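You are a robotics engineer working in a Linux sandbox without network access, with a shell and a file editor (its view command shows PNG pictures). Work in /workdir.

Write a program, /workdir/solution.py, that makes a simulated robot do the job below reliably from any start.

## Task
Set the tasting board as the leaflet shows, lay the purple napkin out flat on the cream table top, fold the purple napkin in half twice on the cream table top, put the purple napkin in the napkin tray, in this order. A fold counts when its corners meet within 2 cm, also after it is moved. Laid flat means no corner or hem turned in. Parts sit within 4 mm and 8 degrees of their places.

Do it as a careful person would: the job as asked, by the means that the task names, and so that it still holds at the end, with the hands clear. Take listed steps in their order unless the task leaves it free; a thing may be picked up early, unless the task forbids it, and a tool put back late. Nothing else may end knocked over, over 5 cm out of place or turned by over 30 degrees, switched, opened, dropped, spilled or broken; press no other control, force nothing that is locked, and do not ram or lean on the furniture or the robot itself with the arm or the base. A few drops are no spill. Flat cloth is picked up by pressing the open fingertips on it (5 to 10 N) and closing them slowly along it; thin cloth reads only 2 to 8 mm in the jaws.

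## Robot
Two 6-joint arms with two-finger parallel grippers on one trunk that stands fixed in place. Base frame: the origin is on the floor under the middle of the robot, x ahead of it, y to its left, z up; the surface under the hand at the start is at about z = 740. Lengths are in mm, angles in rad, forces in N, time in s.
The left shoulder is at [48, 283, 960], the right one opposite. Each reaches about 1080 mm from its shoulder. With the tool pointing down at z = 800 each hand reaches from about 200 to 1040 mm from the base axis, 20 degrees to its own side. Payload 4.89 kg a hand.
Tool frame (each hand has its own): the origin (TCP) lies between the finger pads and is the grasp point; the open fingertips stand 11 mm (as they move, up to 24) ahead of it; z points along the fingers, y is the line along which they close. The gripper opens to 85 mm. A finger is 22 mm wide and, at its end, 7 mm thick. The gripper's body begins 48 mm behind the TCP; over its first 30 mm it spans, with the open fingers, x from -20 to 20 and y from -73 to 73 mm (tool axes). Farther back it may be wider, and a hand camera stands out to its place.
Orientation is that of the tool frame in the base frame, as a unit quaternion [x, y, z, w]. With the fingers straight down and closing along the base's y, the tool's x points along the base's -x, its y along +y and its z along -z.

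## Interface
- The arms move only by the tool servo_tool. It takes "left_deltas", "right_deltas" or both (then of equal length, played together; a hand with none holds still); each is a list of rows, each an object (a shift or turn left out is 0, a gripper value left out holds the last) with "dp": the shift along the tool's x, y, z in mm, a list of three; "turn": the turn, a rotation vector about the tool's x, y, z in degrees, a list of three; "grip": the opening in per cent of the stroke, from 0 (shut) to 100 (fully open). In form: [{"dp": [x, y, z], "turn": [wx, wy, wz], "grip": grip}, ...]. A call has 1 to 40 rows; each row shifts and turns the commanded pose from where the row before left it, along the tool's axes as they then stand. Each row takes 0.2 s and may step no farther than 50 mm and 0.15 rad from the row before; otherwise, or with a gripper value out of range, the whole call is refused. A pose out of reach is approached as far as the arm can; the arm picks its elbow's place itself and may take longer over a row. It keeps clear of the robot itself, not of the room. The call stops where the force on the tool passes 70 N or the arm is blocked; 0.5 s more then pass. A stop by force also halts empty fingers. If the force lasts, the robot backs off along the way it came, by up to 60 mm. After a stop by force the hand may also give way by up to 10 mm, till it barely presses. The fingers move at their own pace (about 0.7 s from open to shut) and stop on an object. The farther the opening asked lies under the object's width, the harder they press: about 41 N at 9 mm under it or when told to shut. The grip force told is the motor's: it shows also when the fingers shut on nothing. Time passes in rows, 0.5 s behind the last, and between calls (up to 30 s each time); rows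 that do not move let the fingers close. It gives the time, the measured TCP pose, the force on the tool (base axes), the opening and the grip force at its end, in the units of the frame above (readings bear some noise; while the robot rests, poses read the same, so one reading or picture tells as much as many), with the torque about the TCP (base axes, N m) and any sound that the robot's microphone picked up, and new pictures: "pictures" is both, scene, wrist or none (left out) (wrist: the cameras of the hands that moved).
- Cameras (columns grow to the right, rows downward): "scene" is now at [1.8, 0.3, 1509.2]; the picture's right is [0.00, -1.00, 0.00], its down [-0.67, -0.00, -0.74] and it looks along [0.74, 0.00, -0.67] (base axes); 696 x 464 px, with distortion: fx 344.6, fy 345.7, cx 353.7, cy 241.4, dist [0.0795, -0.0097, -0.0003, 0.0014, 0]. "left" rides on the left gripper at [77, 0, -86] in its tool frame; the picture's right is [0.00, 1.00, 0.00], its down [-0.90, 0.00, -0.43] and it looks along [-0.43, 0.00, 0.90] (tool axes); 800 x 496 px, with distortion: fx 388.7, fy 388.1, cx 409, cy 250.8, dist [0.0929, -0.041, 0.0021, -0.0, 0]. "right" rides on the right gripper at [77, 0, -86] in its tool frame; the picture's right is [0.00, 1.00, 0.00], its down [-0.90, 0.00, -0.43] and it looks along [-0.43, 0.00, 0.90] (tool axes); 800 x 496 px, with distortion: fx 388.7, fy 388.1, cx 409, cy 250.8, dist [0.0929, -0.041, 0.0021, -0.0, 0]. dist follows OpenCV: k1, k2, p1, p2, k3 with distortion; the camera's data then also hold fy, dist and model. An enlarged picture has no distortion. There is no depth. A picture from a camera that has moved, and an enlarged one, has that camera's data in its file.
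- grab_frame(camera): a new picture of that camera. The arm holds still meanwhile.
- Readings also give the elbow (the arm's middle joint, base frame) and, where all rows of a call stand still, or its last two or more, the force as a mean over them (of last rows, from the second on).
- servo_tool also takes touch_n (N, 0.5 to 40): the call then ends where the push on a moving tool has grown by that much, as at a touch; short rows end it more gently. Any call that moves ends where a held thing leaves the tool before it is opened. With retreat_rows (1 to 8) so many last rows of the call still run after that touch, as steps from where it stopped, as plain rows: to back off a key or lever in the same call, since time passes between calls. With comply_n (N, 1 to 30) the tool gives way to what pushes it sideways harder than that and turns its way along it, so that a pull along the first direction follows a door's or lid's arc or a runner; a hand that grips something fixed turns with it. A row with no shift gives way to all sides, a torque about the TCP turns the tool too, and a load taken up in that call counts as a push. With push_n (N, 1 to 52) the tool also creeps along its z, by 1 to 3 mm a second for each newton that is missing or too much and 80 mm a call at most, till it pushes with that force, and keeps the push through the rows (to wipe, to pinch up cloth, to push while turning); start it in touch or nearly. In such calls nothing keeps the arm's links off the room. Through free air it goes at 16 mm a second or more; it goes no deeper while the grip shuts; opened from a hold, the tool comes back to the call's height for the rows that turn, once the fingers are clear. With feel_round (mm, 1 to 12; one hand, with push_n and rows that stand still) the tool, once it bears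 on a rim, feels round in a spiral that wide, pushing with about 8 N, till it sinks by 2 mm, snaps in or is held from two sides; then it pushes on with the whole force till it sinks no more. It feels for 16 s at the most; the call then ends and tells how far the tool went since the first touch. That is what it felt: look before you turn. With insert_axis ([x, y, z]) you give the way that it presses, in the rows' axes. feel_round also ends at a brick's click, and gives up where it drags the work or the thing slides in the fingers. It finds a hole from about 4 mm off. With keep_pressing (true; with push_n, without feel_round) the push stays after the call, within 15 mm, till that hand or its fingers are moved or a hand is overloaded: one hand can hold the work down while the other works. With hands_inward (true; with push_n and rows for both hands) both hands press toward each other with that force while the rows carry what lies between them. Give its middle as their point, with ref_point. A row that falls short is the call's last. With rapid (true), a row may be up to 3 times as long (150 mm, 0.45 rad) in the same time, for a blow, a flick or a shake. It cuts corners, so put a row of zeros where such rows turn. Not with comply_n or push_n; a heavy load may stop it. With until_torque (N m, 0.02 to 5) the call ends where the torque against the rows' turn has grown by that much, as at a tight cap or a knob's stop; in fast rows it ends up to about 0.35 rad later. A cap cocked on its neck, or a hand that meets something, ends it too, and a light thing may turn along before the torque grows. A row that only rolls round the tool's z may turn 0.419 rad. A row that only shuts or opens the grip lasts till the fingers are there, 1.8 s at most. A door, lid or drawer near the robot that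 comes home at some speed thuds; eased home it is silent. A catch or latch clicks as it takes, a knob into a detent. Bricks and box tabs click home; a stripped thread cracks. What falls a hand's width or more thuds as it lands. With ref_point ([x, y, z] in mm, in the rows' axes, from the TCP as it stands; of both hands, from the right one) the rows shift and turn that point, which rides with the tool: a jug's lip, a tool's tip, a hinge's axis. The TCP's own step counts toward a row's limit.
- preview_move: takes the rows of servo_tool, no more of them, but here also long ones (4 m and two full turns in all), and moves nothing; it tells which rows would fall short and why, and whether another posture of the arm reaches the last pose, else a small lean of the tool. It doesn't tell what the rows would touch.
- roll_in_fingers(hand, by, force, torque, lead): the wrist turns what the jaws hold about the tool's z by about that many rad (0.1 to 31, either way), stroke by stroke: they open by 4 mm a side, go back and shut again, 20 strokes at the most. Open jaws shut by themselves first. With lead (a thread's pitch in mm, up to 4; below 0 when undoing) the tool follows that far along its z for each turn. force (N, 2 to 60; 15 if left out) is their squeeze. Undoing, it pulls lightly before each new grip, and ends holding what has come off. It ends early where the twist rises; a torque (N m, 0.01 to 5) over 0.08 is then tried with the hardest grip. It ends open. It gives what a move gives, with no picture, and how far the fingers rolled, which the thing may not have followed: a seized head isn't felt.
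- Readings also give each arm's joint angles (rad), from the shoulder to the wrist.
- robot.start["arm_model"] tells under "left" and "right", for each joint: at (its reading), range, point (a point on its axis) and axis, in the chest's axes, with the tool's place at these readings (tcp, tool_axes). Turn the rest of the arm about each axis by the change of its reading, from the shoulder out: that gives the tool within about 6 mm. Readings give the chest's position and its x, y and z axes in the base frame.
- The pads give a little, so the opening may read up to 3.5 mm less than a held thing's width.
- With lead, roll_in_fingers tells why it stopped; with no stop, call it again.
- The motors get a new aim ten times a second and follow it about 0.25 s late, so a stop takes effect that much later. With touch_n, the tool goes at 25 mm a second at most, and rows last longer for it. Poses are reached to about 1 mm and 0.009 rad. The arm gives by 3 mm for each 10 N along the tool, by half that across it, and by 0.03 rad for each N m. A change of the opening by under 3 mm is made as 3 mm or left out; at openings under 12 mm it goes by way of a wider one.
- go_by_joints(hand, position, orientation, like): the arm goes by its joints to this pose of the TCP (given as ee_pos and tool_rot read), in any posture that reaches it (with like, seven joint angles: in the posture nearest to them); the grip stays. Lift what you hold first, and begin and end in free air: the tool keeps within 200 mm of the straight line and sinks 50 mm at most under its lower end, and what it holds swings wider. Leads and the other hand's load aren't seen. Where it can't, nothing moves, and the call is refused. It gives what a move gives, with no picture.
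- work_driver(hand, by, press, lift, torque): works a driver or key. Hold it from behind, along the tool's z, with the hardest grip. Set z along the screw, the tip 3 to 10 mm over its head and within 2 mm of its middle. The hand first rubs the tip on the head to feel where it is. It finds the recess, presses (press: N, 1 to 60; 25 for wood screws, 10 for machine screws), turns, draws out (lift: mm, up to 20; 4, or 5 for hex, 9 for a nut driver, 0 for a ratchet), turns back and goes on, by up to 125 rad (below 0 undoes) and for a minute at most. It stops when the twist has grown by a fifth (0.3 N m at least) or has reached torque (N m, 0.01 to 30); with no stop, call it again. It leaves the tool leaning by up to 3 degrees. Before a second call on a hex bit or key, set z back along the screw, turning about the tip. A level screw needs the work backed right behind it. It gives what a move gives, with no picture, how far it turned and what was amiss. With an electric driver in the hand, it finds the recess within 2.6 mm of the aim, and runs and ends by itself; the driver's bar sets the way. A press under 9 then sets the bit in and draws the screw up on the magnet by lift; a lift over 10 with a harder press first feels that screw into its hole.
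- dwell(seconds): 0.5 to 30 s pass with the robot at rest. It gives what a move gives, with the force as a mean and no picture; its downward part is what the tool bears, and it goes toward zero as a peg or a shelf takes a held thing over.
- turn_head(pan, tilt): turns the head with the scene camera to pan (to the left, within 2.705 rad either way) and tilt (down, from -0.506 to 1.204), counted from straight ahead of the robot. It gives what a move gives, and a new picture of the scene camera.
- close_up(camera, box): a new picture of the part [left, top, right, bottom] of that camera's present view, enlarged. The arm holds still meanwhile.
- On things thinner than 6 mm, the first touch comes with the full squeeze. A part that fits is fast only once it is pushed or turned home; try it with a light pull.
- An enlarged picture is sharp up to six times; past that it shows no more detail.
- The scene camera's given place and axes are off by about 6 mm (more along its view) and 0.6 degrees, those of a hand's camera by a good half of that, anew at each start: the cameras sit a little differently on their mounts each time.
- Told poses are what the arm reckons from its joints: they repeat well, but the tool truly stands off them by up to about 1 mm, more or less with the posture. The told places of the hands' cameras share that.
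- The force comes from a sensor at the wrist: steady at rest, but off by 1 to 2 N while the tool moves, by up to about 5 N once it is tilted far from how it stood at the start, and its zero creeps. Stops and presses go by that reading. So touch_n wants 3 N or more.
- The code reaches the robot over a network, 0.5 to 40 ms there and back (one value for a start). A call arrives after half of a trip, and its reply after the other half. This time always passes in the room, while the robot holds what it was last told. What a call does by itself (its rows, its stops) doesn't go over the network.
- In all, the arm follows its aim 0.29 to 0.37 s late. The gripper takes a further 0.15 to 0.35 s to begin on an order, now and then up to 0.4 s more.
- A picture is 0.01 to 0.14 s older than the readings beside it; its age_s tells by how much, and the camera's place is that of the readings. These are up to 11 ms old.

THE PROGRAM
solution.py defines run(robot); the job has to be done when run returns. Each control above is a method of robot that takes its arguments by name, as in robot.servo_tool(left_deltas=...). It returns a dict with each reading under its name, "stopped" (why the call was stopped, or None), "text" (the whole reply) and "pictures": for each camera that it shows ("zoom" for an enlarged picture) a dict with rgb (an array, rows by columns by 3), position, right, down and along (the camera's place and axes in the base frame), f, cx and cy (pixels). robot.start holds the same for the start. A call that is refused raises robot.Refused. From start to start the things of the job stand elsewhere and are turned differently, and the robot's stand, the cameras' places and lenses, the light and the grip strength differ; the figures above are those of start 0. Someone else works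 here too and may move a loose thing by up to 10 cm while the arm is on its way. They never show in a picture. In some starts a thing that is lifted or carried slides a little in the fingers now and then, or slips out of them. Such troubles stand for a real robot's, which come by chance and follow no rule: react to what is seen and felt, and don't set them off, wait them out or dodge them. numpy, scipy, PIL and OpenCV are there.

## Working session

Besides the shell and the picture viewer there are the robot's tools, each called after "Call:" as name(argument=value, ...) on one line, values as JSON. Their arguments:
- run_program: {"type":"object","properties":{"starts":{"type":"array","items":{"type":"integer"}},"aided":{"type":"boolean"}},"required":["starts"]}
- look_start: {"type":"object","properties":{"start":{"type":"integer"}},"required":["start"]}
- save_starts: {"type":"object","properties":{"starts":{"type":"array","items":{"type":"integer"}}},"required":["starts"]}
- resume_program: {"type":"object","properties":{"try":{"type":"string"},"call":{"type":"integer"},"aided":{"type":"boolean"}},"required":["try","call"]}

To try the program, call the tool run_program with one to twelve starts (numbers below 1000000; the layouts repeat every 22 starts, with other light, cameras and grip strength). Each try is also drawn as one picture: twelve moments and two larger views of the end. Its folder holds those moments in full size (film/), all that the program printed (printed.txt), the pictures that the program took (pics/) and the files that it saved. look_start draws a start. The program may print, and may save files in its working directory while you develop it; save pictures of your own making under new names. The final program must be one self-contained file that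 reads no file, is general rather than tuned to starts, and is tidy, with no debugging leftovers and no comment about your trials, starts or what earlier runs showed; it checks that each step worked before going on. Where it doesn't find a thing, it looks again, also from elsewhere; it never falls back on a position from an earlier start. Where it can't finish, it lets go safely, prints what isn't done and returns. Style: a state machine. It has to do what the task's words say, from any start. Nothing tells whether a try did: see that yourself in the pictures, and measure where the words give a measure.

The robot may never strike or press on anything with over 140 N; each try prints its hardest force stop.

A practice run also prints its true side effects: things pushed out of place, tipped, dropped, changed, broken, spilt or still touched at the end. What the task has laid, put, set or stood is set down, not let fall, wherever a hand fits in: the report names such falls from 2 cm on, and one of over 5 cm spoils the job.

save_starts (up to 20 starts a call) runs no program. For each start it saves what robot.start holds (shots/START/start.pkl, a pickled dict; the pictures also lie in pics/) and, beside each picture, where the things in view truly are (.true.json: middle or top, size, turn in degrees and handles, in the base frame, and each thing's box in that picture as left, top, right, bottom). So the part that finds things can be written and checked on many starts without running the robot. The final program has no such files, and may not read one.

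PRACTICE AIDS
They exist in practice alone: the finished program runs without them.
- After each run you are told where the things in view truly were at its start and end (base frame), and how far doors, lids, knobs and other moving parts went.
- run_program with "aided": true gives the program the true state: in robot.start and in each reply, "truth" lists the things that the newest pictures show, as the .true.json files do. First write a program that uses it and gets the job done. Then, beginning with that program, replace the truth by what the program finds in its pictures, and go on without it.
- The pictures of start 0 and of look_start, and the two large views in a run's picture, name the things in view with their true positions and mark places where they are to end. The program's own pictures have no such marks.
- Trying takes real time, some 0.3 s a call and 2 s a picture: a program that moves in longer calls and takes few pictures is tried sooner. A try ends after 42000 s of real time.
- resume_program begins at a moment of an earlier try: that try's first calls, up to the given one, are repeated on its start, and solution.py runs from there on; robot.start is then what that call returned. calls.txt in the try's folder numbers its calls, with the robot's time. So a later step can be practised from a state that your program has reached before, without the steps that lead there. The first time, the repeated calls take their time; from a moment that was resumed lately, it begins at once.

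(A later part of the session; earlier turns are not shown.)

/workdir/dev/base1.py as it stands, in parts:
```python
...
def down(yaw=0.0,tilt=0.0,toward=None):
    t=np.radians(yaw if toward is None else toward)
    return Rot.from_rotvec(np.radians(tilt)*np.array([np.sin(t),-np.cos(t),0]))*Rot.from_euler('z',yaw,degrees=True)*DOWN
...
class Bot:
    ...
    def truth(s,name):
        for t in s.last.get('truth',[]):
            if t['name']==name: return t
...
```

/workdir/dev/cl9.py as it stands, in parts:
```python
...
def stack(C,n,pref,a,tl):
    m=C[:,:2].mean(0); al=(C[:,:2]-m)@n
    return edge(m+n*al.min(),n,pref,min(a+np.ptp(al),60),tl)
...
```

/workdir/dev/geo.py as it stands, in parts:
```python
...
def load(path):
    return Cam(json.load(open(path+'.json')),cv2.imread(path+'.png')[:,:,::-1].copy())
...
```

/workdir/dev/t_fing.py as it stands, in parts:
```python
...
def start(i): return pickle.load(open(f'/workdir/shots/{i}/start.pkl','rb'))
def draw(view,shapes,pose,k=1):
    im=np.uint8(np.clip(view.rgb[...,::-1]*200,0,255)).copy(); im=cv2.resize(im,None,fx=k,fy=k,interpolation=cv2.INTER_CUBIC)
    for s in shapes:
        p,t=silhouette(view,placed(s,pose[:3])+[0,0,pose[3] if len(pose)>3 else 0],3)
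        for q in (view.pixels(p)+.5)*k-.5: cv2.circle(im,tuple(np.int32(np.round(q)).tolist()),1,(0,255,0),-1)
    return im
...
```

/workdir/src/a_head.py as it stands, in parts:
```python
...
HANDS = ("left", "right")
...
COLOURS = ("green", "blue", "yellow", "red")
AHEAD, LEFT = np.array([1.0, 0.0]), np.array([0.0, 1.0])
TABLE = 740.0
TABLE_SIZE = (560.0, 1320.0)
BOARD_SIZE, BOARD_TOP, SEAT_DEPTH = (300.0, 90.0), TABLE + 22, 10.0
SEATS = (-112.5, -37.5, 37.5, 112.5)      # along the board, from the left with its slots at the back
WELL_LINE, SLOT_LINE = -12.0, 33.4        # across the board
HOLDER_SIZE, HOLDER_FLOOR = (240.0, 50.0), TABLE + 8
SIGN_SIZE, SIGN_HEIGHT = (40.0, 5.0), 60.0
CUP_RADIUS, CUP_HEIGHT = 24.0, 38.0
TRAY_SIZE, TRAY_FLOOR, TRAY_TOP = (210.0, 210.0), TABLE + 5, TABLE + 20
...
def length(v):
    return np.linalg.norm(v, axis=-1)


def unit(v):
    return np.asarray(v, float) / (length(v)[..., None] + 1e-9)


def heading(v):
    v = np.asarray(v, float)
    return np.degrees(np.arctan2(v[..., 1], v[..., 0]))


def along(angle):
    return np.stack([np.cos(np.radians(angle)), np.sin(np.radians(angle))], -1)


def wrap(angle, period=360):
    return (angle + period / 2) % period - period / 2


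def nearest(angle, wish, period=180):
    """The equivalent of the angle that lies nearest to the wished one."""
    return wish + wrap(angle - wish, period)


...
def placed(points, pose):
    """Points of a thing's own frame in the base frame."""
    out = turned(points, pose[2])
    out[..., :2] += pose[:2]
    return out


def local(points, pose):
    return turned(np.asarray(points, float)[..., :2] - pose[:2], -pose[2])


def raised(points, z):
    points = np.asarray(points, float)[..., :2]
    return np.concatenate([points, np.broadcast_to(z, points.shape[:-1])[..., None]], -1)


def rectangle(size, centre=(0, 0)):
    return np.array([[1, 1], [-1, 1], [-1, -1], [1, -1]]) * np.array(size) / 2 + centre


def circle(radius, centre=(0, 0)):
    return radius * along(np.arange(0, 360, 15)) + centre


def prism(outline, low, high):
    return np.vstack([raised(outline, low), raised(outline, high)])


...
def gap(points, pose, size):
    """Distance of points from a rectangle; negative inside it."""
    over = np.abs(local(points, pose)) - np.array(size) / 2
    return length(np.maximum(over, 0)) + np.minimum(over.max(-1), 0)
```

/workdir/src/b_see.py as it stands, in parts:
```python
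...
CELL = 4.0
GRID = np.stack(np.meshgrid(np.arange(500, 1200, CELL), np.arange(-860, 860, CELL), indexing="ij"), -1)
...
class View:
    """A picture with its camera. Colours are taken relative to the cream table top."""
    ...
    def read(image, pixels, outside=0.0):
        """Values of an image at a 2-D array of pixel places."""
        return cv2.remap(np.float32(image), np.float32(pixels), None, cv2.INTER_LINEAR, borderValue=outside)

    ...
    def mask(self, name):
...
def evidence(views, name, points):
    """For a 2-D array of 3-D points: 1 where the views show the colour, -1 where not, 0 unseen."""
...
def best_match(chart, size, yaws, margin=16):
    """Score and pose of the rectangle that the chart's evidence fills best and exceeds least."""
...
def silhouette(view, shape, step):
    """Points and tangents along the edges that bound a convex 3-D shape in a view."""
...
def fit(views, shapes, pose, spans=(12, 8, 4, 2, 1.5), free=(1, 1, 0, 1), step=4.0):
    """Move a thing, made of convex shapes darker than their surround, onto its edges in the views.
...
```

View /workdir/pics/a.png

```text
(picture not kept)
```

```bash
cd /workdir/dev; cat > t_fing2.py <<'E'
from t_fing import *
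V=[]
for i in range(20):
    S=start(i)
    for h in HANDS:
        R=Rotation.from_quat(S[h+'_tool_rot']); v=View(S['pictures'][h]); o=R.inv().apply(v.origin-S[h+'_ee_pos']); v.origin=np.array([77.,0,-86]); v.axes=R.inv().apply(v.axes); v.hidden[:]=0; v.hidden[470:]=1; V.append(v)
def run(hx,yi,yo,tip,show=False):
    sh=[prism(rectangle((2*hx,yo-yi),(0,s*(yi+yo)/2)),-40,tip) for s in(1,-1)]
    F=[max((fit([v],sh,(x,y,0),spans=(4,3,2,1,.6,.5),free=(1,1,1,0),step=1.0) for x,y in((0,0),(4,0),(-4,0))),key=lambda f:f.support) for v in V]
    P=np.array([f.pose for f in F]); print((hx,yi,yo,tip),np.round(P.mean(0),2),np.round(P.std(0),2),round(np.mean([f.support for f in F]),3),round(np.min([f.support for f in F]),3))
    if show:
        cv2.imwrite('/workdir/pics/a.png',np.vstack([draw(V[k],sh,F[k].pose,2)[560:,250:1400] for k in(0,1,24)]))
for tip in(5,7,9): run(11,42.5,49.5,tip)
run(9,42.5,49.5,11); run(10,42.5,50,9); run(11,42.5,50,7,True)
E
python3 t_fing2.py
```

```text
(11, 42.5, 49.5, 5) [-0.03 -0.    0.    4.04] [3.43 1.82 0.   3.93] 0.543 0.387
(11, 42.5, 49.5, 7) [-0.09 -0.29  0.    3.04] [3.47 1.83 0.   3.94] 0.547 0.408
(11, 42.5, 49.5, 9) [-0.21 -0.31  0.    1.69] [3.21 1.85 0.   3.89] 0.552 0.439
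(9, 42.5, 49.5, 11) [-2.12 -0.06  0.   -1.01] [3.43 1.81 0.   4.69] 0.524 0.426
(10, 42.5, 50, 9) [-0.9  -0.41  0.    1.35] [3.52 1.78 0.   4.66] 0.59 0.412
(11, 42.5, 50, 7) [-0.16 -0.34  0.    3.63] [3.43 1.9  0.   4.01] 0.557 0.405
```

View /workdir/pics/a.png

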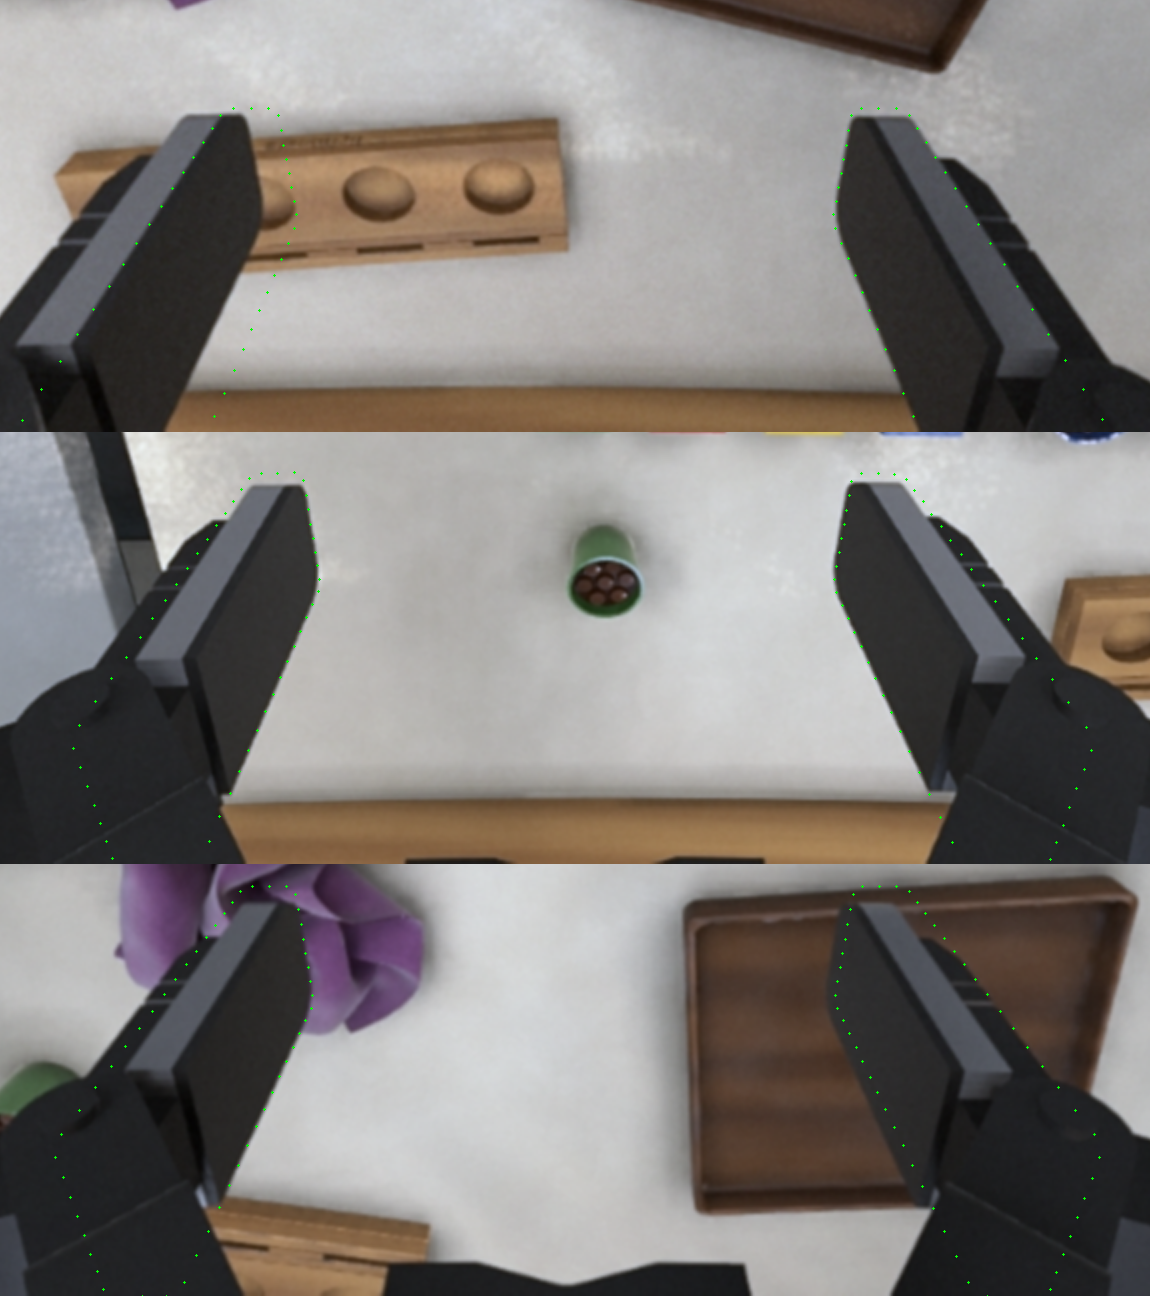

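```bash
cd /workdir/src; cat > c_find.py <<'E'


# ------------------------------------------------------------------ finding the rigid things

BOARD_SHAPES = [prism(rectangle(BOARD_SIZE), TABLE, BOARD_TOP),
                *(raised(circle(22.5, (u, WELL_LINE)), BOARD_TOP) for u in SEATS),
                *(raised(rectangle((42, 6), (u, SLOT_LINE)), BOARD_TOP) for u in SEATS)]
HOLDER_SHAPE = prism(rectangle(HOLDER_SIZE), TABLE, HOLDER_FLOOR)
TRAY_SHAPE = prism(rectangle(TRAY_SIZE), TABLE, TRAY_TOP)
FINGERTIP = {"near": -67.5, "far": -88.0, "depth": 97.0}      # from the hand camera, in tool axes


def cup_shape(foot=TABLE):
    return np.vstack([raised(circle(19), foot), raised(circle(CUP_RADIUS), foot + CUP_HEIGHT)])


def sign_shape(foot):
    return prism(rectangle(SIGN_SIZE), foot + 8, foot + SIGN_HEIGHT)


def mount_error(views, rotation, opening):
    """How far a hand camera sits off its told place, in tool axes, from where it sees the open fingers.

    rotation is the tool's orientation at the last view.
    """
    light = cv2.resize(np.max([view.light for view in views], 0), None, fx=3, fy=3, interpolation=cv2.INTER_CUBIC)
    _, labels = cv2.connectedComponents(cv2.morphologyEx(np.uint8(light < 0.6), cv2.MORPH_OPEN, np.ones((9, 9))))
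    fingers = np.uint8(np.isin(labels, labels[-1][labels[-1] > 0]))
    rows, columns = np.nonzero(cv2.morphologyEx(fingers, cv2.MORPH_GRADIENT, np.ones((3, 3))))
    rays = rotation.inv().apply(views[-1].rays((np.c_[columns, rows] - 1) / 3))
    rays = rays[rays[:, 0] > -1.2 * rays[:, 2]]
    slopes, sums = [], []
    for side in (1, -1):
        x, y, z = rays[side * rays[:, 1] > 0].T
        if len(x) < 200:
            return None
        top, tip, flank = (np.median(v[v < np.percentile(v, 0.5) + 0.005]) for v in (-x / z, side * y / z, -side * y / x))
        slopes += [[1, 0, top], [0, side, -tip], [flank, side, 0]]
        sums += [FINGERTIP["near"] + top * FINGERTIP["depth"], opening / 2 - tip * FINGERTIP["depth"],
                 opening / 2 + flank * FINGERTIP["far"]]
    error = np.linalg.lstsq(np.array(slopes), np.array(sums), rcond=None)[0]
    sound = abs(np.array(slopes) @ error - sums).max() < 1.0 and length(error) < 14
    return error if sound else None


def find_table(views):
    """Pose of the table top, with its long side across."""
    chart = evidence(views, "cream", raised(GRID, TABLE))
    xs, ys = GRID[:, 0, 0], GRID[0, :, 1]
    front = xs[np.argmax(np.cumsum(-chart[:50, abs(ys) < 400].mean(1)))] + CELL / 2
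    band = chart[(xs > front + 8) & (xs < front + 300)].mean(0)
    half = int(TABLE_SIZE[1] / 2 / CELL)
    ends = np.r_[[-1] * 4, [1] * 12, np.zeros(2 * half - 23), [1] * 12, [-1] * 4]
    return np.array([front + TABLE_SIZE[0] / 2, ys[np.correlate(band, ends, "same").argmax()], 0])


def table_chart(views, name, z, table):
    return evidence(views, name, raised(GRID, z)) * (gap(GRID, table - [12, 0, 0], TABLE_SIZE) < -8)


def fit_board(views, pose, spans=(12, 8, 4, 2, 1.5)):
    found = fit(views, BOARD_SHAPES, pose, spans)
    return found.pose if found.support > 0.5 and found.count > 80 else None


def find_board(views, table):
    score, pose = best_match(table_chart(views, "wood", BOARD_TOP - 8, table), BOARD_SIZE, range(0, 180, 4))
    if score < 0.6:
        return None
    pose = fit(views, BOARD_SHAPES[:1], pose).pose
    return fit_board(views, max((fit(views, BOARD_SHAPES, pose + [0, 0, turn], (4, 2)) for turn in (0, 180)),
                                key=lambda found: found.support).pose, (4, 2, 1.5))


def find_tray(views, table):
    score, pose = best_match(table_chart(views, "brown", TRAY_TOP - 8, table), TRAY_SIZE, range(0, 90, 4))
    return fit(views, [TRAY_SHAPE], pose).pose if score > 0.5 else None


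def find_holder(views, table, board):
    chart = table_chart(views, "wood", HOLDER_FLOOR, table)
    for colour in COLOURS:
        chart[table_chart(views, colour, HOLDER_FLOOR, table) > -0.5] = 0
    if board is not None:
        chart[gap(GRID, board, BOARD_SIZE) < 14] = 0
    score, pose = best_match(chart, HOLDER_SIZE, range(-180, 0, 3))
    found = fit(views, [HOLDER_SHAPE], pose)
    return found.pose if score > 0.4 and found.support > 0.35 else None


def sign_score(views, colour, pose, foot, shifts):
    """How well the views show a sign standing at the pose, for each shift along its face."""
    u = np.arange(-30, 30.1, 2)
    places = placed(np.outer(np.add.outer(shifts, u), AHEAD), pose)
    chart = evidence(views, colour, np.stack([raised(places, foot + z) for z in (22, 28, 34, 57, 58.5)]))
    weights = np.where(abs(u) < 19, 1 / 19, np.where(abs(u) > 23, -0.5 / 8, 0))
    return np.minimum(*(part.mean(0).reshape(len(shifts), -1) @ weights for part in (chart[:3], chart[3:])))


def find_sign(views, colour, holder):
    """Pose of the sign of this colour as it stands in the holder."""
    shifts = np.arange(-110, 111, 2.0)
    score = sign_score(views, colour, holder, HOLDER_FLOOR, shifts)
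    if score.max() < 0.45:
        return None
    pose = np.r_[placed(shifts[score.argmax()] * AHEAD, holder), holder[2]]
    pose = fit(views, [sign_shape(HOLDER_FLOOR)], pose, (4, 2, 1.5), (1, 1, 0, 0), 2).pose
    return np.r_[placed(local(pose, holder) * AHEAD, holder), holder[2]]


def fit_cup(views, place, foot=TABLE, spans=(12, 8, 4, 2, 1.5)):
    found = fit(views, [cup_shape(foot)], np.r_[place, 0], spans, (1, 1, 0, 0))
    return found.pose[:2] if found.support > 0.45 and found.count > 15 else None


def find_cup(views, colour, table, taken=()):
    """Place of the cup of this colour; taken are the places of other cups."""
    chart = np.maximum(table_chart(views, colour, TABLE + 30, table), 0)
    for place in taken:
        chart[length(GRID - place) < 28] = 0
    disc = np.float32(length(np.moveaxis(np.mgrid[-7:8, -7:8], 0, -1)) * CELL < 28)
    score = cv2.filter2D(chart, -1, disc / disc.sum())
    return fit_cup(views, GRID.reshape(-1, 2)[score.argmax()]) if score.max() > 0.08 else None


# ------------------------------------------------------------------ reading the leaflet

def find_plan(view):
    """Corners (clockwise from top left) of the leaflet's drawing of the board from above."""
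    paper = cv2.morphologyEx(np.uint8(view.mask("cream")), cv2.MORPH_CLOSE, np.ones((2, 2)))
    ink = cv2.morphologyEx(1 - paper, cv2.MORPH_OPEN, np.ones((5, 5)))
    plans = []
    for contour in cv2.findContours(ink, cv2.RETR_LIST, cv2.CHAIN_APPROX_NONE)[0]:
        x, y, width, height = cv2.boundingRect(contour)
        area, inner = cv2.contourArea(contour), np.s_[y:y + height, x:x + width]
        if (width > 40 and 2.5 < width / height < 6 and area > 0.8 * width * height
                and view.mask("yellow")[inner].mean() > 0.01 and paper[inner].mean() < 0.25):
            points = contour[:, 0]
            plans.append((area, points[[np.argmax(points @ way) for way in ((-1, -1), (1, -1), (1, 1), (-1, 1))]]))
    return max(plans, key=lambda plan: plan[0])[1] if plans else None


def read_plan(view, corners):
    """The colours of the signs and of the cups, in the order of SEATS."""
    readings = []
    for way in (1, -1):
        drawn = way * rectangle(BOARD_SIZE)[[1, 0, 3, 2]]
        to_picture = cv2.getPerspectiveTransform(np.float32(drawn), np.float32(corners))

        def shares(patches):
            pixels = cv2.perspectiveTransform(np.float32(patches), to_picture)
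            return np.array([view.read(view.mask(colour), pixels).mean(1) for colour in COLOURS])

        bar = np.stack(np.meshgrid(np.arange(-16, 17, 2), np.arange(-5, 5.1)), -1).reshape(-1, 2)
        ring = np.vstack([circle(radius) for radius in (19, 21, 23)])
        readings.append((shares([bar + (u, SLOT_LINE) for u in SEATS]), shares([ring + (u, WELL_LINE) for u in SEATS])))
    reading = max(readings, key=lambda pair: pair[0].max(0).min())
    orders = [[COLOURS[i] for i in share.argmax(0)] for share in reading]
    clear = min(share.max(0).min() for share in reading) > 0.08
    return orders if clear and all(len(set(order)) == len(SEATS) for order in orders) else None
E
cat > ../dev/t_find.py <<'E'
import sys,pickle,json,time
exec(''.join(open('/workdir/src/'+f).read() for f in('a_head.py','b_see.py','c_find.py')))
sys.path.insert(0,'/workdir/dev'); from layouts import truth
np.set_printoptions(precision=1,suppress=True,linewidth=200)
def start(i): return pickle.load(open(f'/workdir/shots/{i}/start.pkl','rb'))
def pic(path):
    d=json.load(open(path+'.json')); d['rgb']=cv2.imread(path+'.png')[:,:,::-1].copy(); return d
def draw(view,items,k=1):
    im=np.uint8(np.clip(view.rgb[...,::-1]*200,0,255)).copy(); im[view.hidden>0]//=2; im=cv2.resize(im,None,fx=k,fy=k,interpolation=cv2.INTER_CUBIC)
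    for shapes,pose in items:
      for s in shapes:
        p,t=silhouette(view,placed(s,pose[:3]),3)
        for q in (view.pixels(p)+.5)*k-.5: cv2.circle(im,tuple(np.int32(np.round(q)).tolist()),0,(0,255,0),-1)
    return im
def err(T,name,p,per=360):
    if p is None: return 'None'
    c=[t for t in T if t['name']==name and 'centre' in t]
    if not c: return '?'
    t=min(c,key=lambda t:length(np.array(t['centre'][:2])-p[:2]))
    return str(np.r_[p[:2]-t['centre'][:2],[wrap(p[2]-t['yaw'],per)] if len(p)>2 else []])
if __name__=='__main__':
  v=View(pic('/workdir/runs/002_start0/pics/001_zoom')); c=find_plan(v); print(c.tolist(),read_plan(v,c))
  for i in range(20):
    S=start(i); T=truth(i); t0=time.time()
    V={h:View(S['pictures'][h]) for h in S['pictures']}
    E={h:mount_error([V[h]],Rotation.from_quat(S[h+'_tool_rot']),S[h+'_grip_width']) for h in HANDS}
    vs=[V['scene']]; tb=find_table(vs); b=find_board(vs,tb); tr=find_tray(vs,tb); ho=find_holder(vs,tb,b)
    print(i,E['left'],E['right'],'table',tb[:2],[t['top'][1] for t in T if t['name']=='cream table top'][:1],'B',err(T,'tasting board',b),'T',err(T,'napkin tray',tr,90),'H',err(T,'sign holder',ho),round(time.time()-t0,1))
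E
python3 ../dev/t_find.py
```

```text
[[354, 311], [586, 312], [583, 382], [353, 381]] None
0 None None table [782.   0.] [0.0] B None T [-9.7 -3.7 -0.8] H [145.6 354.2   4.7] 1.0
1 None None table [782.  16.] [0.0] B None T ? H [20.2  2.   1.1] 1.0
2 None None table [782. 132.] [100.0] B None T [ 9.6 20.8  0.4] H [ 6.9 15.  -0.9] 0.9
3 None None table [782. -16.] [0.0] B None T ? H [154.4  29.9 -32.7] 0.9
4 None None table [ 782. -100.] [-100.0] B None T [-0.5 -1.4 -0.3] H None 0.9
5 None None table [782. -28.] [-50.0] B None T [-16.   14.8  -0.3] H [110.5 363.4  13.6] 0.9
6 None None table [782.   4.] [0.0] B None T [ 3.5  1.2 -0.8] H [164.8 235.1  28.7] 0.9
7 None None table [782.   8.] [0.0] B None T [ 7.1 -3.  -0.5] H [165.9 324.   17.7] 0.9
8 None None table [782.  56.] [50.0] B [ 9.4  7.7 -0.8] T ? H [ 3.2  7.  -1.1] 0.9
9 None None table [782. -32.] [0.0] B None T ? H [138.6 266.5  24.5] 1.0
10 None None table [782. 104.] [100.0] B None T [ 7.5 14.9  0.5] H ? 1.0
11 None None table [782.  60.] [50.0] B None T ? H ? 1.0
12 None None table [782. -52.] [-50.0] B None T [16.   7.2 -0.3] H [159.1 194.9 -13.2] 0.9
13 None None table [782. -44.] [-50.0] B None T ? H [201.2 331.4  -7.4] 1.0
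14 None None table [782. -40.] [0.0] B None T [ 22.9 -12.6  -0.8] H [ 75.9 237.8  -0.2] 1.0
15 None None table [782.  88.] [100.0] B None T [12.   8.  -0.2] H ? 1.0
16 None None table [782.   0.] [0.0] B None T [20.7  0.4 -0.9] H [120.7 190.5  13.3] 1.0
17 None None table [782.   4.] [0.0] B None T [-2.9  4.4  0.3] H [124.4 291.6  -7.1] 1.0
18 None None table [782. -68.] [-50.0] B None T [18.3  4.4 -0.7] H ? 1.0
19 None None table [782.  16.] [0.0] B None T [9.3 5.6 0.5] H [ 83.3 349.5  -2.1] 1.0
```

```bash
cd /workdir/src; python3 - <<'E'
import re
s=open('c_find.py').read()
s=s.replace("np.cumsum(-chart[:50, abs(ys) < 400].mean(1))","np.cumsum(0.3 - chart[:50, abs(ys) < 400].mean(1))")
s=s.replace("    sound = abs(","    print('   ',np.round(np.array(slopes)[[0,3],2],3),np.round(-np.array(slopes)[[1,4],2],3),np.round(np.array(slopes)[[2,5],0],3),np.array(slopes) @ error - sums,error) #DBG\n    sound = abs(")
s=s.replace("    orders = [[","    print(np.round(np.array(reading)*100)) #DBG\n    orders = [[")
open('c_find.py','w').write(s)
E
python3 ../dev/t_find.py
```

```text
[[[ 0. 46.  0.  0.]
  [ 0.  0. 23.  0.]
  [ 0. 10.  0. 59.]
  [34.  0.  0.  0.]]

 [[ 0.  0.  0.  0.]
  [ 0.  0.  0.  0.]
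  [ 0.  0.  0. 70.]
  [ 0.  0.  0.  0.]]]
[[354, 311], [586, 312], [583, 382], [353, 381]] None
    [0.6 0.8] [0. 0.] [0. 0.] [  2.1 -42.5 -42.5  -1.9 -42.5 -42.5] [-51.5  -0.   74. ]
    [-0.  -0.1] [0. 0.] [-34.3 -84.7] [-13.6 -30.5 -11.5  12.4 -46.6   4.6] [ -88.7    8.5 -225.2]
0 None None table [830.   0.] [0.0] B None T [-9.7 -3.7 -0.8] H [145.6 354.2   4.7] 1.0
    [0.7 0.5] [0.3 0.1] [0.2 0.1] [-13.5   5.9 -20.8  19.6  -7.2  -7.7] [  66.3  -16.4 -122.1]
    [0.4 0.3] [0. 0.] [0. 0.] [-13.5 -38.9 -41.4  14.2 -39.2 -41.1] [  88.5   -0.2 -358.1]
1 None None table [854.  20.] [0.0] B None T ? H [155.5 291.1  18.6] 1.0
    [0.3 0.8] [0.  0.1] [0.  0.1] [ 20.7 -37.6 -37.2 -14.8 -36.1 -38.7] [-28.7   2.4  25.8]
    [0.1 0.1] [0. 0.] [0. 0.] [  1.8   3.3 -40.4  -1.4   1.6 -38.7] [  483.2    -1.3 -8500.9]
2 None None table [850. 108.] [100.0] B None T [ 9.6 20.8  0.4] H [151.9 272.8  -4.1] 1.0
    [0.6 0.6] [0.2 0.5] [0.2 0.5] [ 6.3  2.3 -4.7 -2.4  3.6 -6. ] [ 20.5  18.4 -42.4]
    [-0.  -0.1] [0. 0.] [-165.4 -585. ] [-19.1 -28.4 -16.1  10.4 -49.    4.5] [ -88.1   10.2 -228.9]
3 None None table [842. -16.] [0.0] B None T ? H [190.   95.2 -32.7] 1.0
    [0.6 0.5] [0.1 0. ] [0.1 0. ] [-21.5  -0.9 -18.   24.2  -8.8 -10.1] [ 278.6  -28.3 -565. ]
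    [0.7 0.6] [0. 0.] [0. 0.] [ -9.7 -41.1 -41.6  10.3 -41.1 -41.6] [ 35.4   0.  -70.5]
4 None None table [ 846. -100.] [-100.0] B None T [-0.5 -1.4 -0.3] H [170.3 -23.8  15.6] 1.0
    [0.2 0.4] [0. 0.] [0. 0.] [  3.1 -42.5 -42.5  -2.5 -42.5 -42.5] [-59.   -0.   67.3]
    [ 0.1 -0.1] [0. 0.] [ 0.  -6.8] [-33.9 -30.4 -30.9 -17.3 -53.8  -7.5] [-94.9  11.8   3.1]
5 None None table [826. -28.] [-50.0] B None T [-16.   14.8  -0.3] H [110.5 363.4  13.6] 1.0
    [0.5 0.5] [0. 0.] [0. 0.] [ -9.3   3.9 -17.2   9.7   9.9 -23.2] [ 2262.1     7.9 -4468.1]
    [-0.1 -0.1] [0. 0.] [-284.2  -12.1] [  2.4 -55.1   1.1   2.3 -27.5 -26.5] [ -88.2  -13.7 -113.9]
6 None None table [842.   4.] [0.0] B None T [ 3.5  1.2 -0.8] H [164.8 235.1  28.7] 1.0
    [0.3 0.7] [0.1 0.1] [0.1 0.1] [ 25.3 -34.7 -34.2 -18.8 -32.7 -36.1] [ -7.6  -0.5 -14.8]
    [0.7 0.2] [0.4 0.5] [0.4 0.5] [-15.9  -8.1 -13.   28.5  -7.6 -13.5] [-26.1   2.1  19.8]
7 None None table [846.   8.] [0.0] B None T [ 7.1 -3.  -0.5] H [165.8 324.   17.7] 0.9
    [0.4 0.3] [0.1 0.2] [0.1 0.2] [ -3.9  -6.4 -14.2  12.   11.8 -32.3] [  44.6   18.7 -201.5]
    [ 0.8 -0.1] [0.4 0.5] [   0.5 -145.5] [-40.6 -16.9 -28.2 -18.2 -44.6  -0.5] [-88.4  14.6  70.9]
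8 None None table [846.  56.] [50.0] B [ 9.4  7.7 -0.8] T ? H [ 3.2  7.  -1.1] 1.0
    [0.7 0.6] [0.1 0.1] [0.1 0. ] [-24.3  -5.1 -20.9  26.2  -6.1 -19.9] [ 367.9   -2.3 -548.5]
    [0.1 0.1] [0. 0.] [0. 0.] [-14.9  -0.2 -33.6  15.4   2.  -35.7] [ 1009.4     2.1 -7588.4]
9 None None table [842. -32.] [0.0] B None T ? H [138.6 266.5  24.5] 0.9
    [0.3 0.7] [0. 0.] [0. 0.] [  2.1 -42.5 -42.4  -1.6 -42.5 -42.4] [-62.6  -0.   87.1]
    [-0.1 -0.1] [0. 0.] [-272.1   -5.6] [  2.4 -55.3   0.6   2.1 -27.4 -27.3] [ -88.2  -14.1 -121.8]
10 None None table [850. 104.] [100.0] B None T [ 7.5 14.9  0.5] H ? 1.0
    [0.7 0.5] [0.3 0.1] [0.2 0.1] [-15.3   4.4 -19.7  20.8  -7.4  -7.8] [  72.8  -13.3 -127.1]
    [ 0.2 -0.1] [0. 0.] [   0.  -672.5] [-12.4 -28.6 -28.5 -24.1 -57.   -0.1] [-88.1  14.2 131.4]
11 None None table [850.  60.] [50.0] B None T ? H ? 1.0
    [0.6 0.2] [0.2 0.2] [0.2 0.3] [-21.9 -11.1 -22.5  31.5 -15.3 -18.3] [  4.1   3.4 -65.9]
    [0.5 0.3] [0.3 0.4] [0.3 0.4] [ -7.4   4.2 -16.7  17.7   1.2 -13.7] [ -9.2   5.1 -41.8]
12 None None table [854. -52.] [-50.0] B None T [16.   7.2 -0.3] H [159.1 195.  -13.2] 1.0
    [0.5 0.5] [0.  0.2] [0.  0.2] [-19.6  -9.   -9.3  23.6   0.8 -19. ] [ 179.2   32.9 -399.1]
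    [ 0.3 -0.1] [0. 0.] [   0.  -136.9] [-14.1 -28.8 -28.5 -23.6 -57.1  -0.3] [-88.4  14.1 121.2]
13 None None table [846. -44.] [-50.0] B None T ? H [201.2 331.4  -7.4] 1.0
    [0.5 0.2] [0.1 0.1] [0.1 0.1] [-16.5 -34.3 -37.3  23.6 -35.9 -35.7] [-25.5   1.  -11.2]
    [0.7 0.5] [0.1 0.5] [0.1 0.5] [-11.8  -0.6  -7.6  17.3   0.9  -9. ] [ 20.9  21.7 -41.9]
14 None None table [862.  -4.] [0.0] B None T [ 22.9 -12.6  -0.8] H [ 69.3 310.8   0.3] 1.0
    [0.5 0.5] [0. 0.] [0. 0.] [ 22.3 -33.4 -37.8 -21.8 -33.6 -37.6] [  757.     -0.1 -1463.8]
    [ 0.2 -0.1] [0. 0.] [ 0.1 -4.1] [-20.  -33.3 -33.2 -34.3 -53.  -13.6] [-97.4   9.9 136.8]
15 None None table [854.  88.] [100.0] B None T [12.   8.  -0.2] H ? 1.0
    [0.6 0.4] [0.  0.3] [0.  0.3] [-10.4  -7.9 -11.5  19.3   7.8 -27.1] [  44.1   24.8 -122.6]
    [0.7 0.5] [0.2 0.5] [0.1 0.5] [-10.8  -0.5  -6.1  15.7   1.   -7.6] [ 18.8  20.5 -34.4]
16 None None table [858.   0.] [0.0] B None T [20.7  0.4 -0.9] H [107.3 254.7  12.9] 1.0
    [0.2 0.3] [0. 0.] [0. 0.] [ 13.6 -39.6 -41.2 -12.7 -39.5 -41.3] [  43.3   -0.2 -383. ]
    [ 0.6 -0.1] [0. 0.] [   0.  -131.3] [ -4.9 -28.7 -28.5 -23.6 -57.   -0.2] [-88.4  14.1 122.9]
17 None None table [842.   4.] [0.0] B None T [-2.9  4.4  0.3] H [109.8 229.1  -6.9] 1.0
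    [0.3 0.5] [0. 0.] [0.1 0. ] [ 23.9 -34.8 -34.8 -21.1 -32.3 -37.3] [  78.6   -2.2 -266.4]
    [0.5 0.5] [0. 0.] [0. 0.] [ 8.2 -1.1 -0.8 -8.1  2.3 -4.1] [ 2655.     14.7 -5114.5]
18 None None table [858. -28.] [-50.0] B None T [18.3  4.4 -0.7] H ? 1.0
    [0.4 0.5] [0.  0.1] [0.  0.2] [ 26.1  -9.3 -12.4 -22.7  -3.6 -18.2] [ 181.    20.6 -406.9]
    [0. 0.] [0. 0.] [0. 0.] [-14.4  -3.8 -42.8  15.2  -6.2 -40.4] [   12.7    -1.2 -6175.2]
19 None None table [850.  16.] [0.0] B None T [9.3 5.6 0.5] H [ 83.3 349.5  -2.1] 1.0
```

```bash
cd /workdir/src; df -h /workdir | tail -1; sed -i '/#DBG/d' c_find.py; cat > d_arm.py <<'E'


# ------------------------------------------------------------------ the arms

SHOULDERS = {"left": np.array([60.0, 420.0]), "right": np.array([60.0, -420.0])}
SHOULDER_HEIGHT, ARM_LENGTH, WRIST_OFFSET, WRIST_LINK, TOOL_LENGTH = 960.0, 810.0, 137.0, 100.0, 266.0
TIP_AHEAD, STROKE = 24.0, 85.0
FREE_HEIGHT = TABLE + 130                 # fingertips pass over everything at this height
DOWN = Rotation.from_quat([0, 1, 0, 0])
Block = namedtuple("Block", "pose size radius top")


class Pose(namedtuple("Pose", "tip yaw lean")):
    """A hand: the place of its shut fingertips, its turn, and how its fingers lean from straight down.

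    At yaw 0 the fingers close along y and the camera is on the robot's side.
    """

    @property
    def rotation(self):
        lean = Rotation.from_rotvec(np.radians([self.lean[1], -self.lean[0], 0]))
        return lean * Rotation.from_euler("z", self.yaw, degrees=True) * DOWN

    @property
    def axis(self):
        tilt = np.radians(length(self.lean))
        return np.r_[np.sin(tilt) * unit(self.lean), -np.cos(tilt)]

    def at(self, place=None, z=None):
        return self._replace(tip=raised(self.tip if place is None else place, self.tip[2] if z is None else z))

    def toward(self, other, share):
        return Pose(*(a + (b - a) * share for a, b in zip(self, other)))


def hand_pose(place, z, yaw=0.0, lean=(0, 0)):
    return Pose(raised(place, z), float(yaw), np.array(lean, float))


def overreach(hand, pose):
    """By how much a pose lies beyond the arm's reach; negative within it."""
    wrist = pose.tip - TOOL_LENGTH * pose.axis
    out = wrist[:2] - SHOULDERS[hand]
    span = np.sqrt(max(out @ out - WRIST_OFFSET ** 2, 1.0))
    plane = heading(out) - SIDE[hand] * np.degrees(np.arctan2(WRIST_OFFSET, span)) * OFFSET_SIGN[hand]
    link = WRIST_LINK * unit([-pose.axis[2], pose.axis[:2] @ along(plane)])
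    return length(np.array([span, wrist[2] - SHOULDER_HEIGHT]) - link) - ARM_LENGTH


OFFSET_SIGN = {"left": -1, "right": -1}


def within_reach(hand, pose):
    """The pose, leaning outward as far as the arm needs to get there."""
    outward = unit(pose.tip[:2] - SHOULDERS[hand])
    for tilt in range(0, 46):
        leaning = pose._replace(lean=pose.lean + tilt * outward)
        if overreach(hand, leaning) < -6:
            break
    return leaning


def hand_points(pose, opening):
    """Points on the underside of the fingers, the gripper's body and its camera."""
    half = opening / 2
    tip = 10.5 + 57 * (np.sqrt(1 - ((half - 5) / 57) ** 2) - 0.755)
    rings = ((11, half, tip), (11, half + 8, tip), (11, half + 13, tip - 18), (14, half + 24, tip - 40),
             (20, 0, -48), (20, 37, -48), (20, 73, -48))
    points = [(x * wide, y * out, z) for wide, out, z in rings for x in (-1, 0, 1) for y in (-1, 1)]
    points += [(x, y, -68) for x in (55, 100) for y in (-25, 25)]
    return pose.tip + pose.rotation.apply(np.array(points) - [0, 0, TIP_AHEAD])


def clearance(points, blocks):
    """Least sideways distance of 3-D points from the blocks that reach up to them."""
    least = np.inf
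    for block in blocks:
        low = points[points[:, 2] < block.top + 4]
        if len(low):
            least = min(least, gap(low, block.pose, block.size).min() - block.radius)
    return least


class Arms:
    """Moves the hands along paths of Poses and takes pictures."""

    def __init__(self, robot):
        self.robot, self.reading = robot, robot.start
        self.sunk = dict.fromkeys(HANDS, 0.0)
        self.mount = {hand: np.zeros(3) for hand in HANDS}

    def pose(self, hand):
        rotation = Rotation.from_quat(self.reading[hand + "_tool_rot"])
        axis = rotation.apply([0, 0, 1])
        tip = np.array(self.reading[hand + "_ee_pos"]) + TIP_AHEAD * axis
        lean = np.degrees(np.arccos(np.clip(-axis[2], -1, 1))) * unit(axis[:2])
        yaw = np.degrees((Pose(tip, 0, lean).rotation.inv() * rotation).as_rotvec()[2])
        return Pose(tip, nearest(-yaw, heading(tip[:2] - SHOULDERS[hand]), 360), lean)

    def width(self, hand):
        return self.reading[hand + "_grip_width"]

    def holds(self, hand, least, most):
        return least < self.width(hand) < most and self.reading[hand + "_grasp_force"] > 8

    def servo(self, rows, **options):
        """Play rows of the tool's own steps; tells whether they ran to their end."""
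        self.reading = self.robot.servo_tool(**{hand + "_deltas": rows[hand] for hand in rows}, **options)
        for hand in rows:
            self.sunk[hand] = 0.3 * options.get("push_n", 0)
        return not self.reading["stopped"]

    def follow(self, paths, step=48.0, grip=None, **options):
        """Lead each hand through its Poses, the hands in time with each other."""
        now = {hand: self.pose(hand) for hand in paths}
        now = {hand: pose._replace(tip=pose.tip + self.sunk[hand] * pose.axis) for hand, pose in now.items()}
        rows = {hand: [] for hand in paths}
        for goals in zip(*paths.values()):
            legs = {hand: (now[hand], goal) for hand, goal in zip(paths, goals)}
            turns = {hand: abs(b.yaw - a.yaw) + length(b.lean - a.lean) for hand, (a, b) in legs.items()}
            count = int(max(max(length(b.tip - a.tip) / min(step, 45), turns[hand] / 8)
                            for hand, (a, b) in legs.items())) + 1
            for i, (hand, (a, b)) in product(range(count), legs.items()):
                before, after = now[hand], a.toward(b, (i + 1) / count)
                shift = after.tip - before.tip - TIP_AHEAD * (after.axis - before.axis)
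                rows[hand].append({"dp": before.rotation.inv().apply(shift).tolist(),
                                   "turn": np.degrees((before.rotation.inv() * after.rotation).as_rotvec()).tolist(),
                                   **({} if grip is None else {"grip": 100 * grip / STROKE})})
                now[hand] = after
        total = len(rows[next(iter(rows))])
        return all(self.servo({hand: rows[hand][i:i + 40] for hand in rows}, **options) for i in range(0, total, 40))

    def move(self, hand, *poses, **options):
        return self.follow({hand: poses}, **options)

    def settle(self, hand, pose):
        """Take out what is left of the way to a pose."""
        for _ in range(2):
            now = self.pose(hand)
            if length(now.tip - pose.tip) < 0.4 and abs(now.yaw - pose.yaw) + length(now.lean - pose.lean) < 0.4:
                break
            self.move(hand, pose, step=10)

    def travel(self, hand, goal, height=FREE_HEIGHT, **options):
        """Go up, over and down to a pose."""
        now = self.pose(hand)
        first, last = (pose if pose.tip[2] >= height else within_reach(hand, pose.at(z=height)) for pose in (now, goal))
        path = [first] * (first is not now) + [last] + [goal] * (last is not goal)
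        return self.move(hand, *path, **options)

    def park(self, *hands):
        for hand in hands:
            home = hand_pose((560, SIDE[hand] * 470), TABLE + 260)
            if length(self.pose(hand).tip - home.tip) > 10:
                self.travel(hand, home)

    def grip(self, hand, opening):
        self.servo({hand: [{"grip": 100 * opening / STROKE}]})

    def view(self, hand, picture):
        return View(picture, self.pose(hand).rotation.apply(self.mount[hand]))

    def picture(self, camera):
        self.reading = self.robot.grab_frame(camera=camera)
        return self.reading["pictures"][camera]

    def look(self, hand):
        return self.view(hand, self.picture(hand))

    def enlarged(self, camera, view, pixels, margin):
        """A close-up of the part of a camera's view that holds these pixels."""
        size = np.array(view.light.shape[::-1])
        box = np.r_[np.clip(pixels.min(0) - margin, 0, size - 20), np.clip(pixels.max(0) + margin, 20, size)]
        self.reading = self.robot.close_up(camera=camera, box=[int(value) for value in box])
        picture = self.reading["pictures"]["zoom"]
        return View(picture) if camera == "scene" else self.view(camera, picture)
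E
python3 - <<'E'
import pickle,numpy as np
S=pickle.load(open('/workdir/shots/0/start.pkl','rb'))
for h in('left','right'):
    m=S['arm_model'][h]; print(h)
    for j in (m['joints'] if isinstance(m,dict) and 'joints' in m else m.items()): print('  ',j)
    print(S[h+'_ee_pos'])
E
```

```text
/dev/vda        252G  2.8G   79G   4% /
left
   ('at', [0.08604, 0.34837, 0.0, 1.38562, 1.73468, 1.57115, 0.08447])
   ('range', [[-2.96706, 2.96706], [-1.65806, 1.95477], [0.0, 0.0], [0.03491, 2.86234], [-1.15192, 4.76475], [-2.96706, 2.96706], [-3.05433, 3.05433]])
   ('point', [[60.0, 420.0, 0.0], [48.1, 282.5, 0.0], [48.1, 282.5, 0.0], [203.9, 400.6, 399.5], [589.3, 367.3, 335.8], [578.4, 240.8, 335.8], [678.1, 232.2, 235.9]])
   ('axis', [[0.0, 0.0, -1.0], [0.086, 0.9963, 0.0], [0.0, 0.0, 0.0], [0.086, 0.9963, 0.0], [-0.086, -0.9963, 0.0], [0.9963, -0.086, 0.0008], [-0.0008, -0.0003, 1.0]])
   ('slides', [False, False, False, False, False, False, False])
   ('tcp', [678.2, 232.2, 93.8])
   ('tool_axes', [[-1.0, 0.0015, -0.0008], [0.0015, 1.0, 0.0003], [0.0008, 0.0003, -1.0]])
[678.3, 232.0, 1053.9]
right
   ('at', [-0.18954, 0.22218, 0.0, 1.51477, 1.73765, 1.57132, -0.19042])
   ('range', [[-2.96706, 2.96706], [-1.65806, 1.95477], [0.0, 0.0], [0.03491, 2.86234], [-1.15192, 4.76475], [-2.96706, 2.96706], [-3.05433, 3.05433]])
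   ('point', [[60.0, -420.0, 0.0], [86.0, -284.5, 0.0], [86.0, -284.5, 0.0], [153.3, -430.8, 414.6], [532.9, -503.6, 349.7], [556.9, -378.8, 349.7], [655.1, -397.7, 249.8]])
   ('axis', [[0.0, 0.0, 1.0], [0.1883, 0.9821, 0.0], [0.0, 0.0, 0.0], [0.1883, 0.9821, 0.0], [-0.1883, -0.9821, 0.0], [-0.9821, 0.1883, -0.0007], [0.0006, -0.0007, -1.0]])
   ('slides', [False, False, False, False, False, False, False])
   ('tcp', [655.2, -397.8, 107.8])
   ('tool_axes', [[-1.0, -0.0009, -0.0006], [-0.0009, 1.0, -0.0007], [0.0006, -0.0007, -1.0]])
[655.0, -398.1, 1067.7]
```

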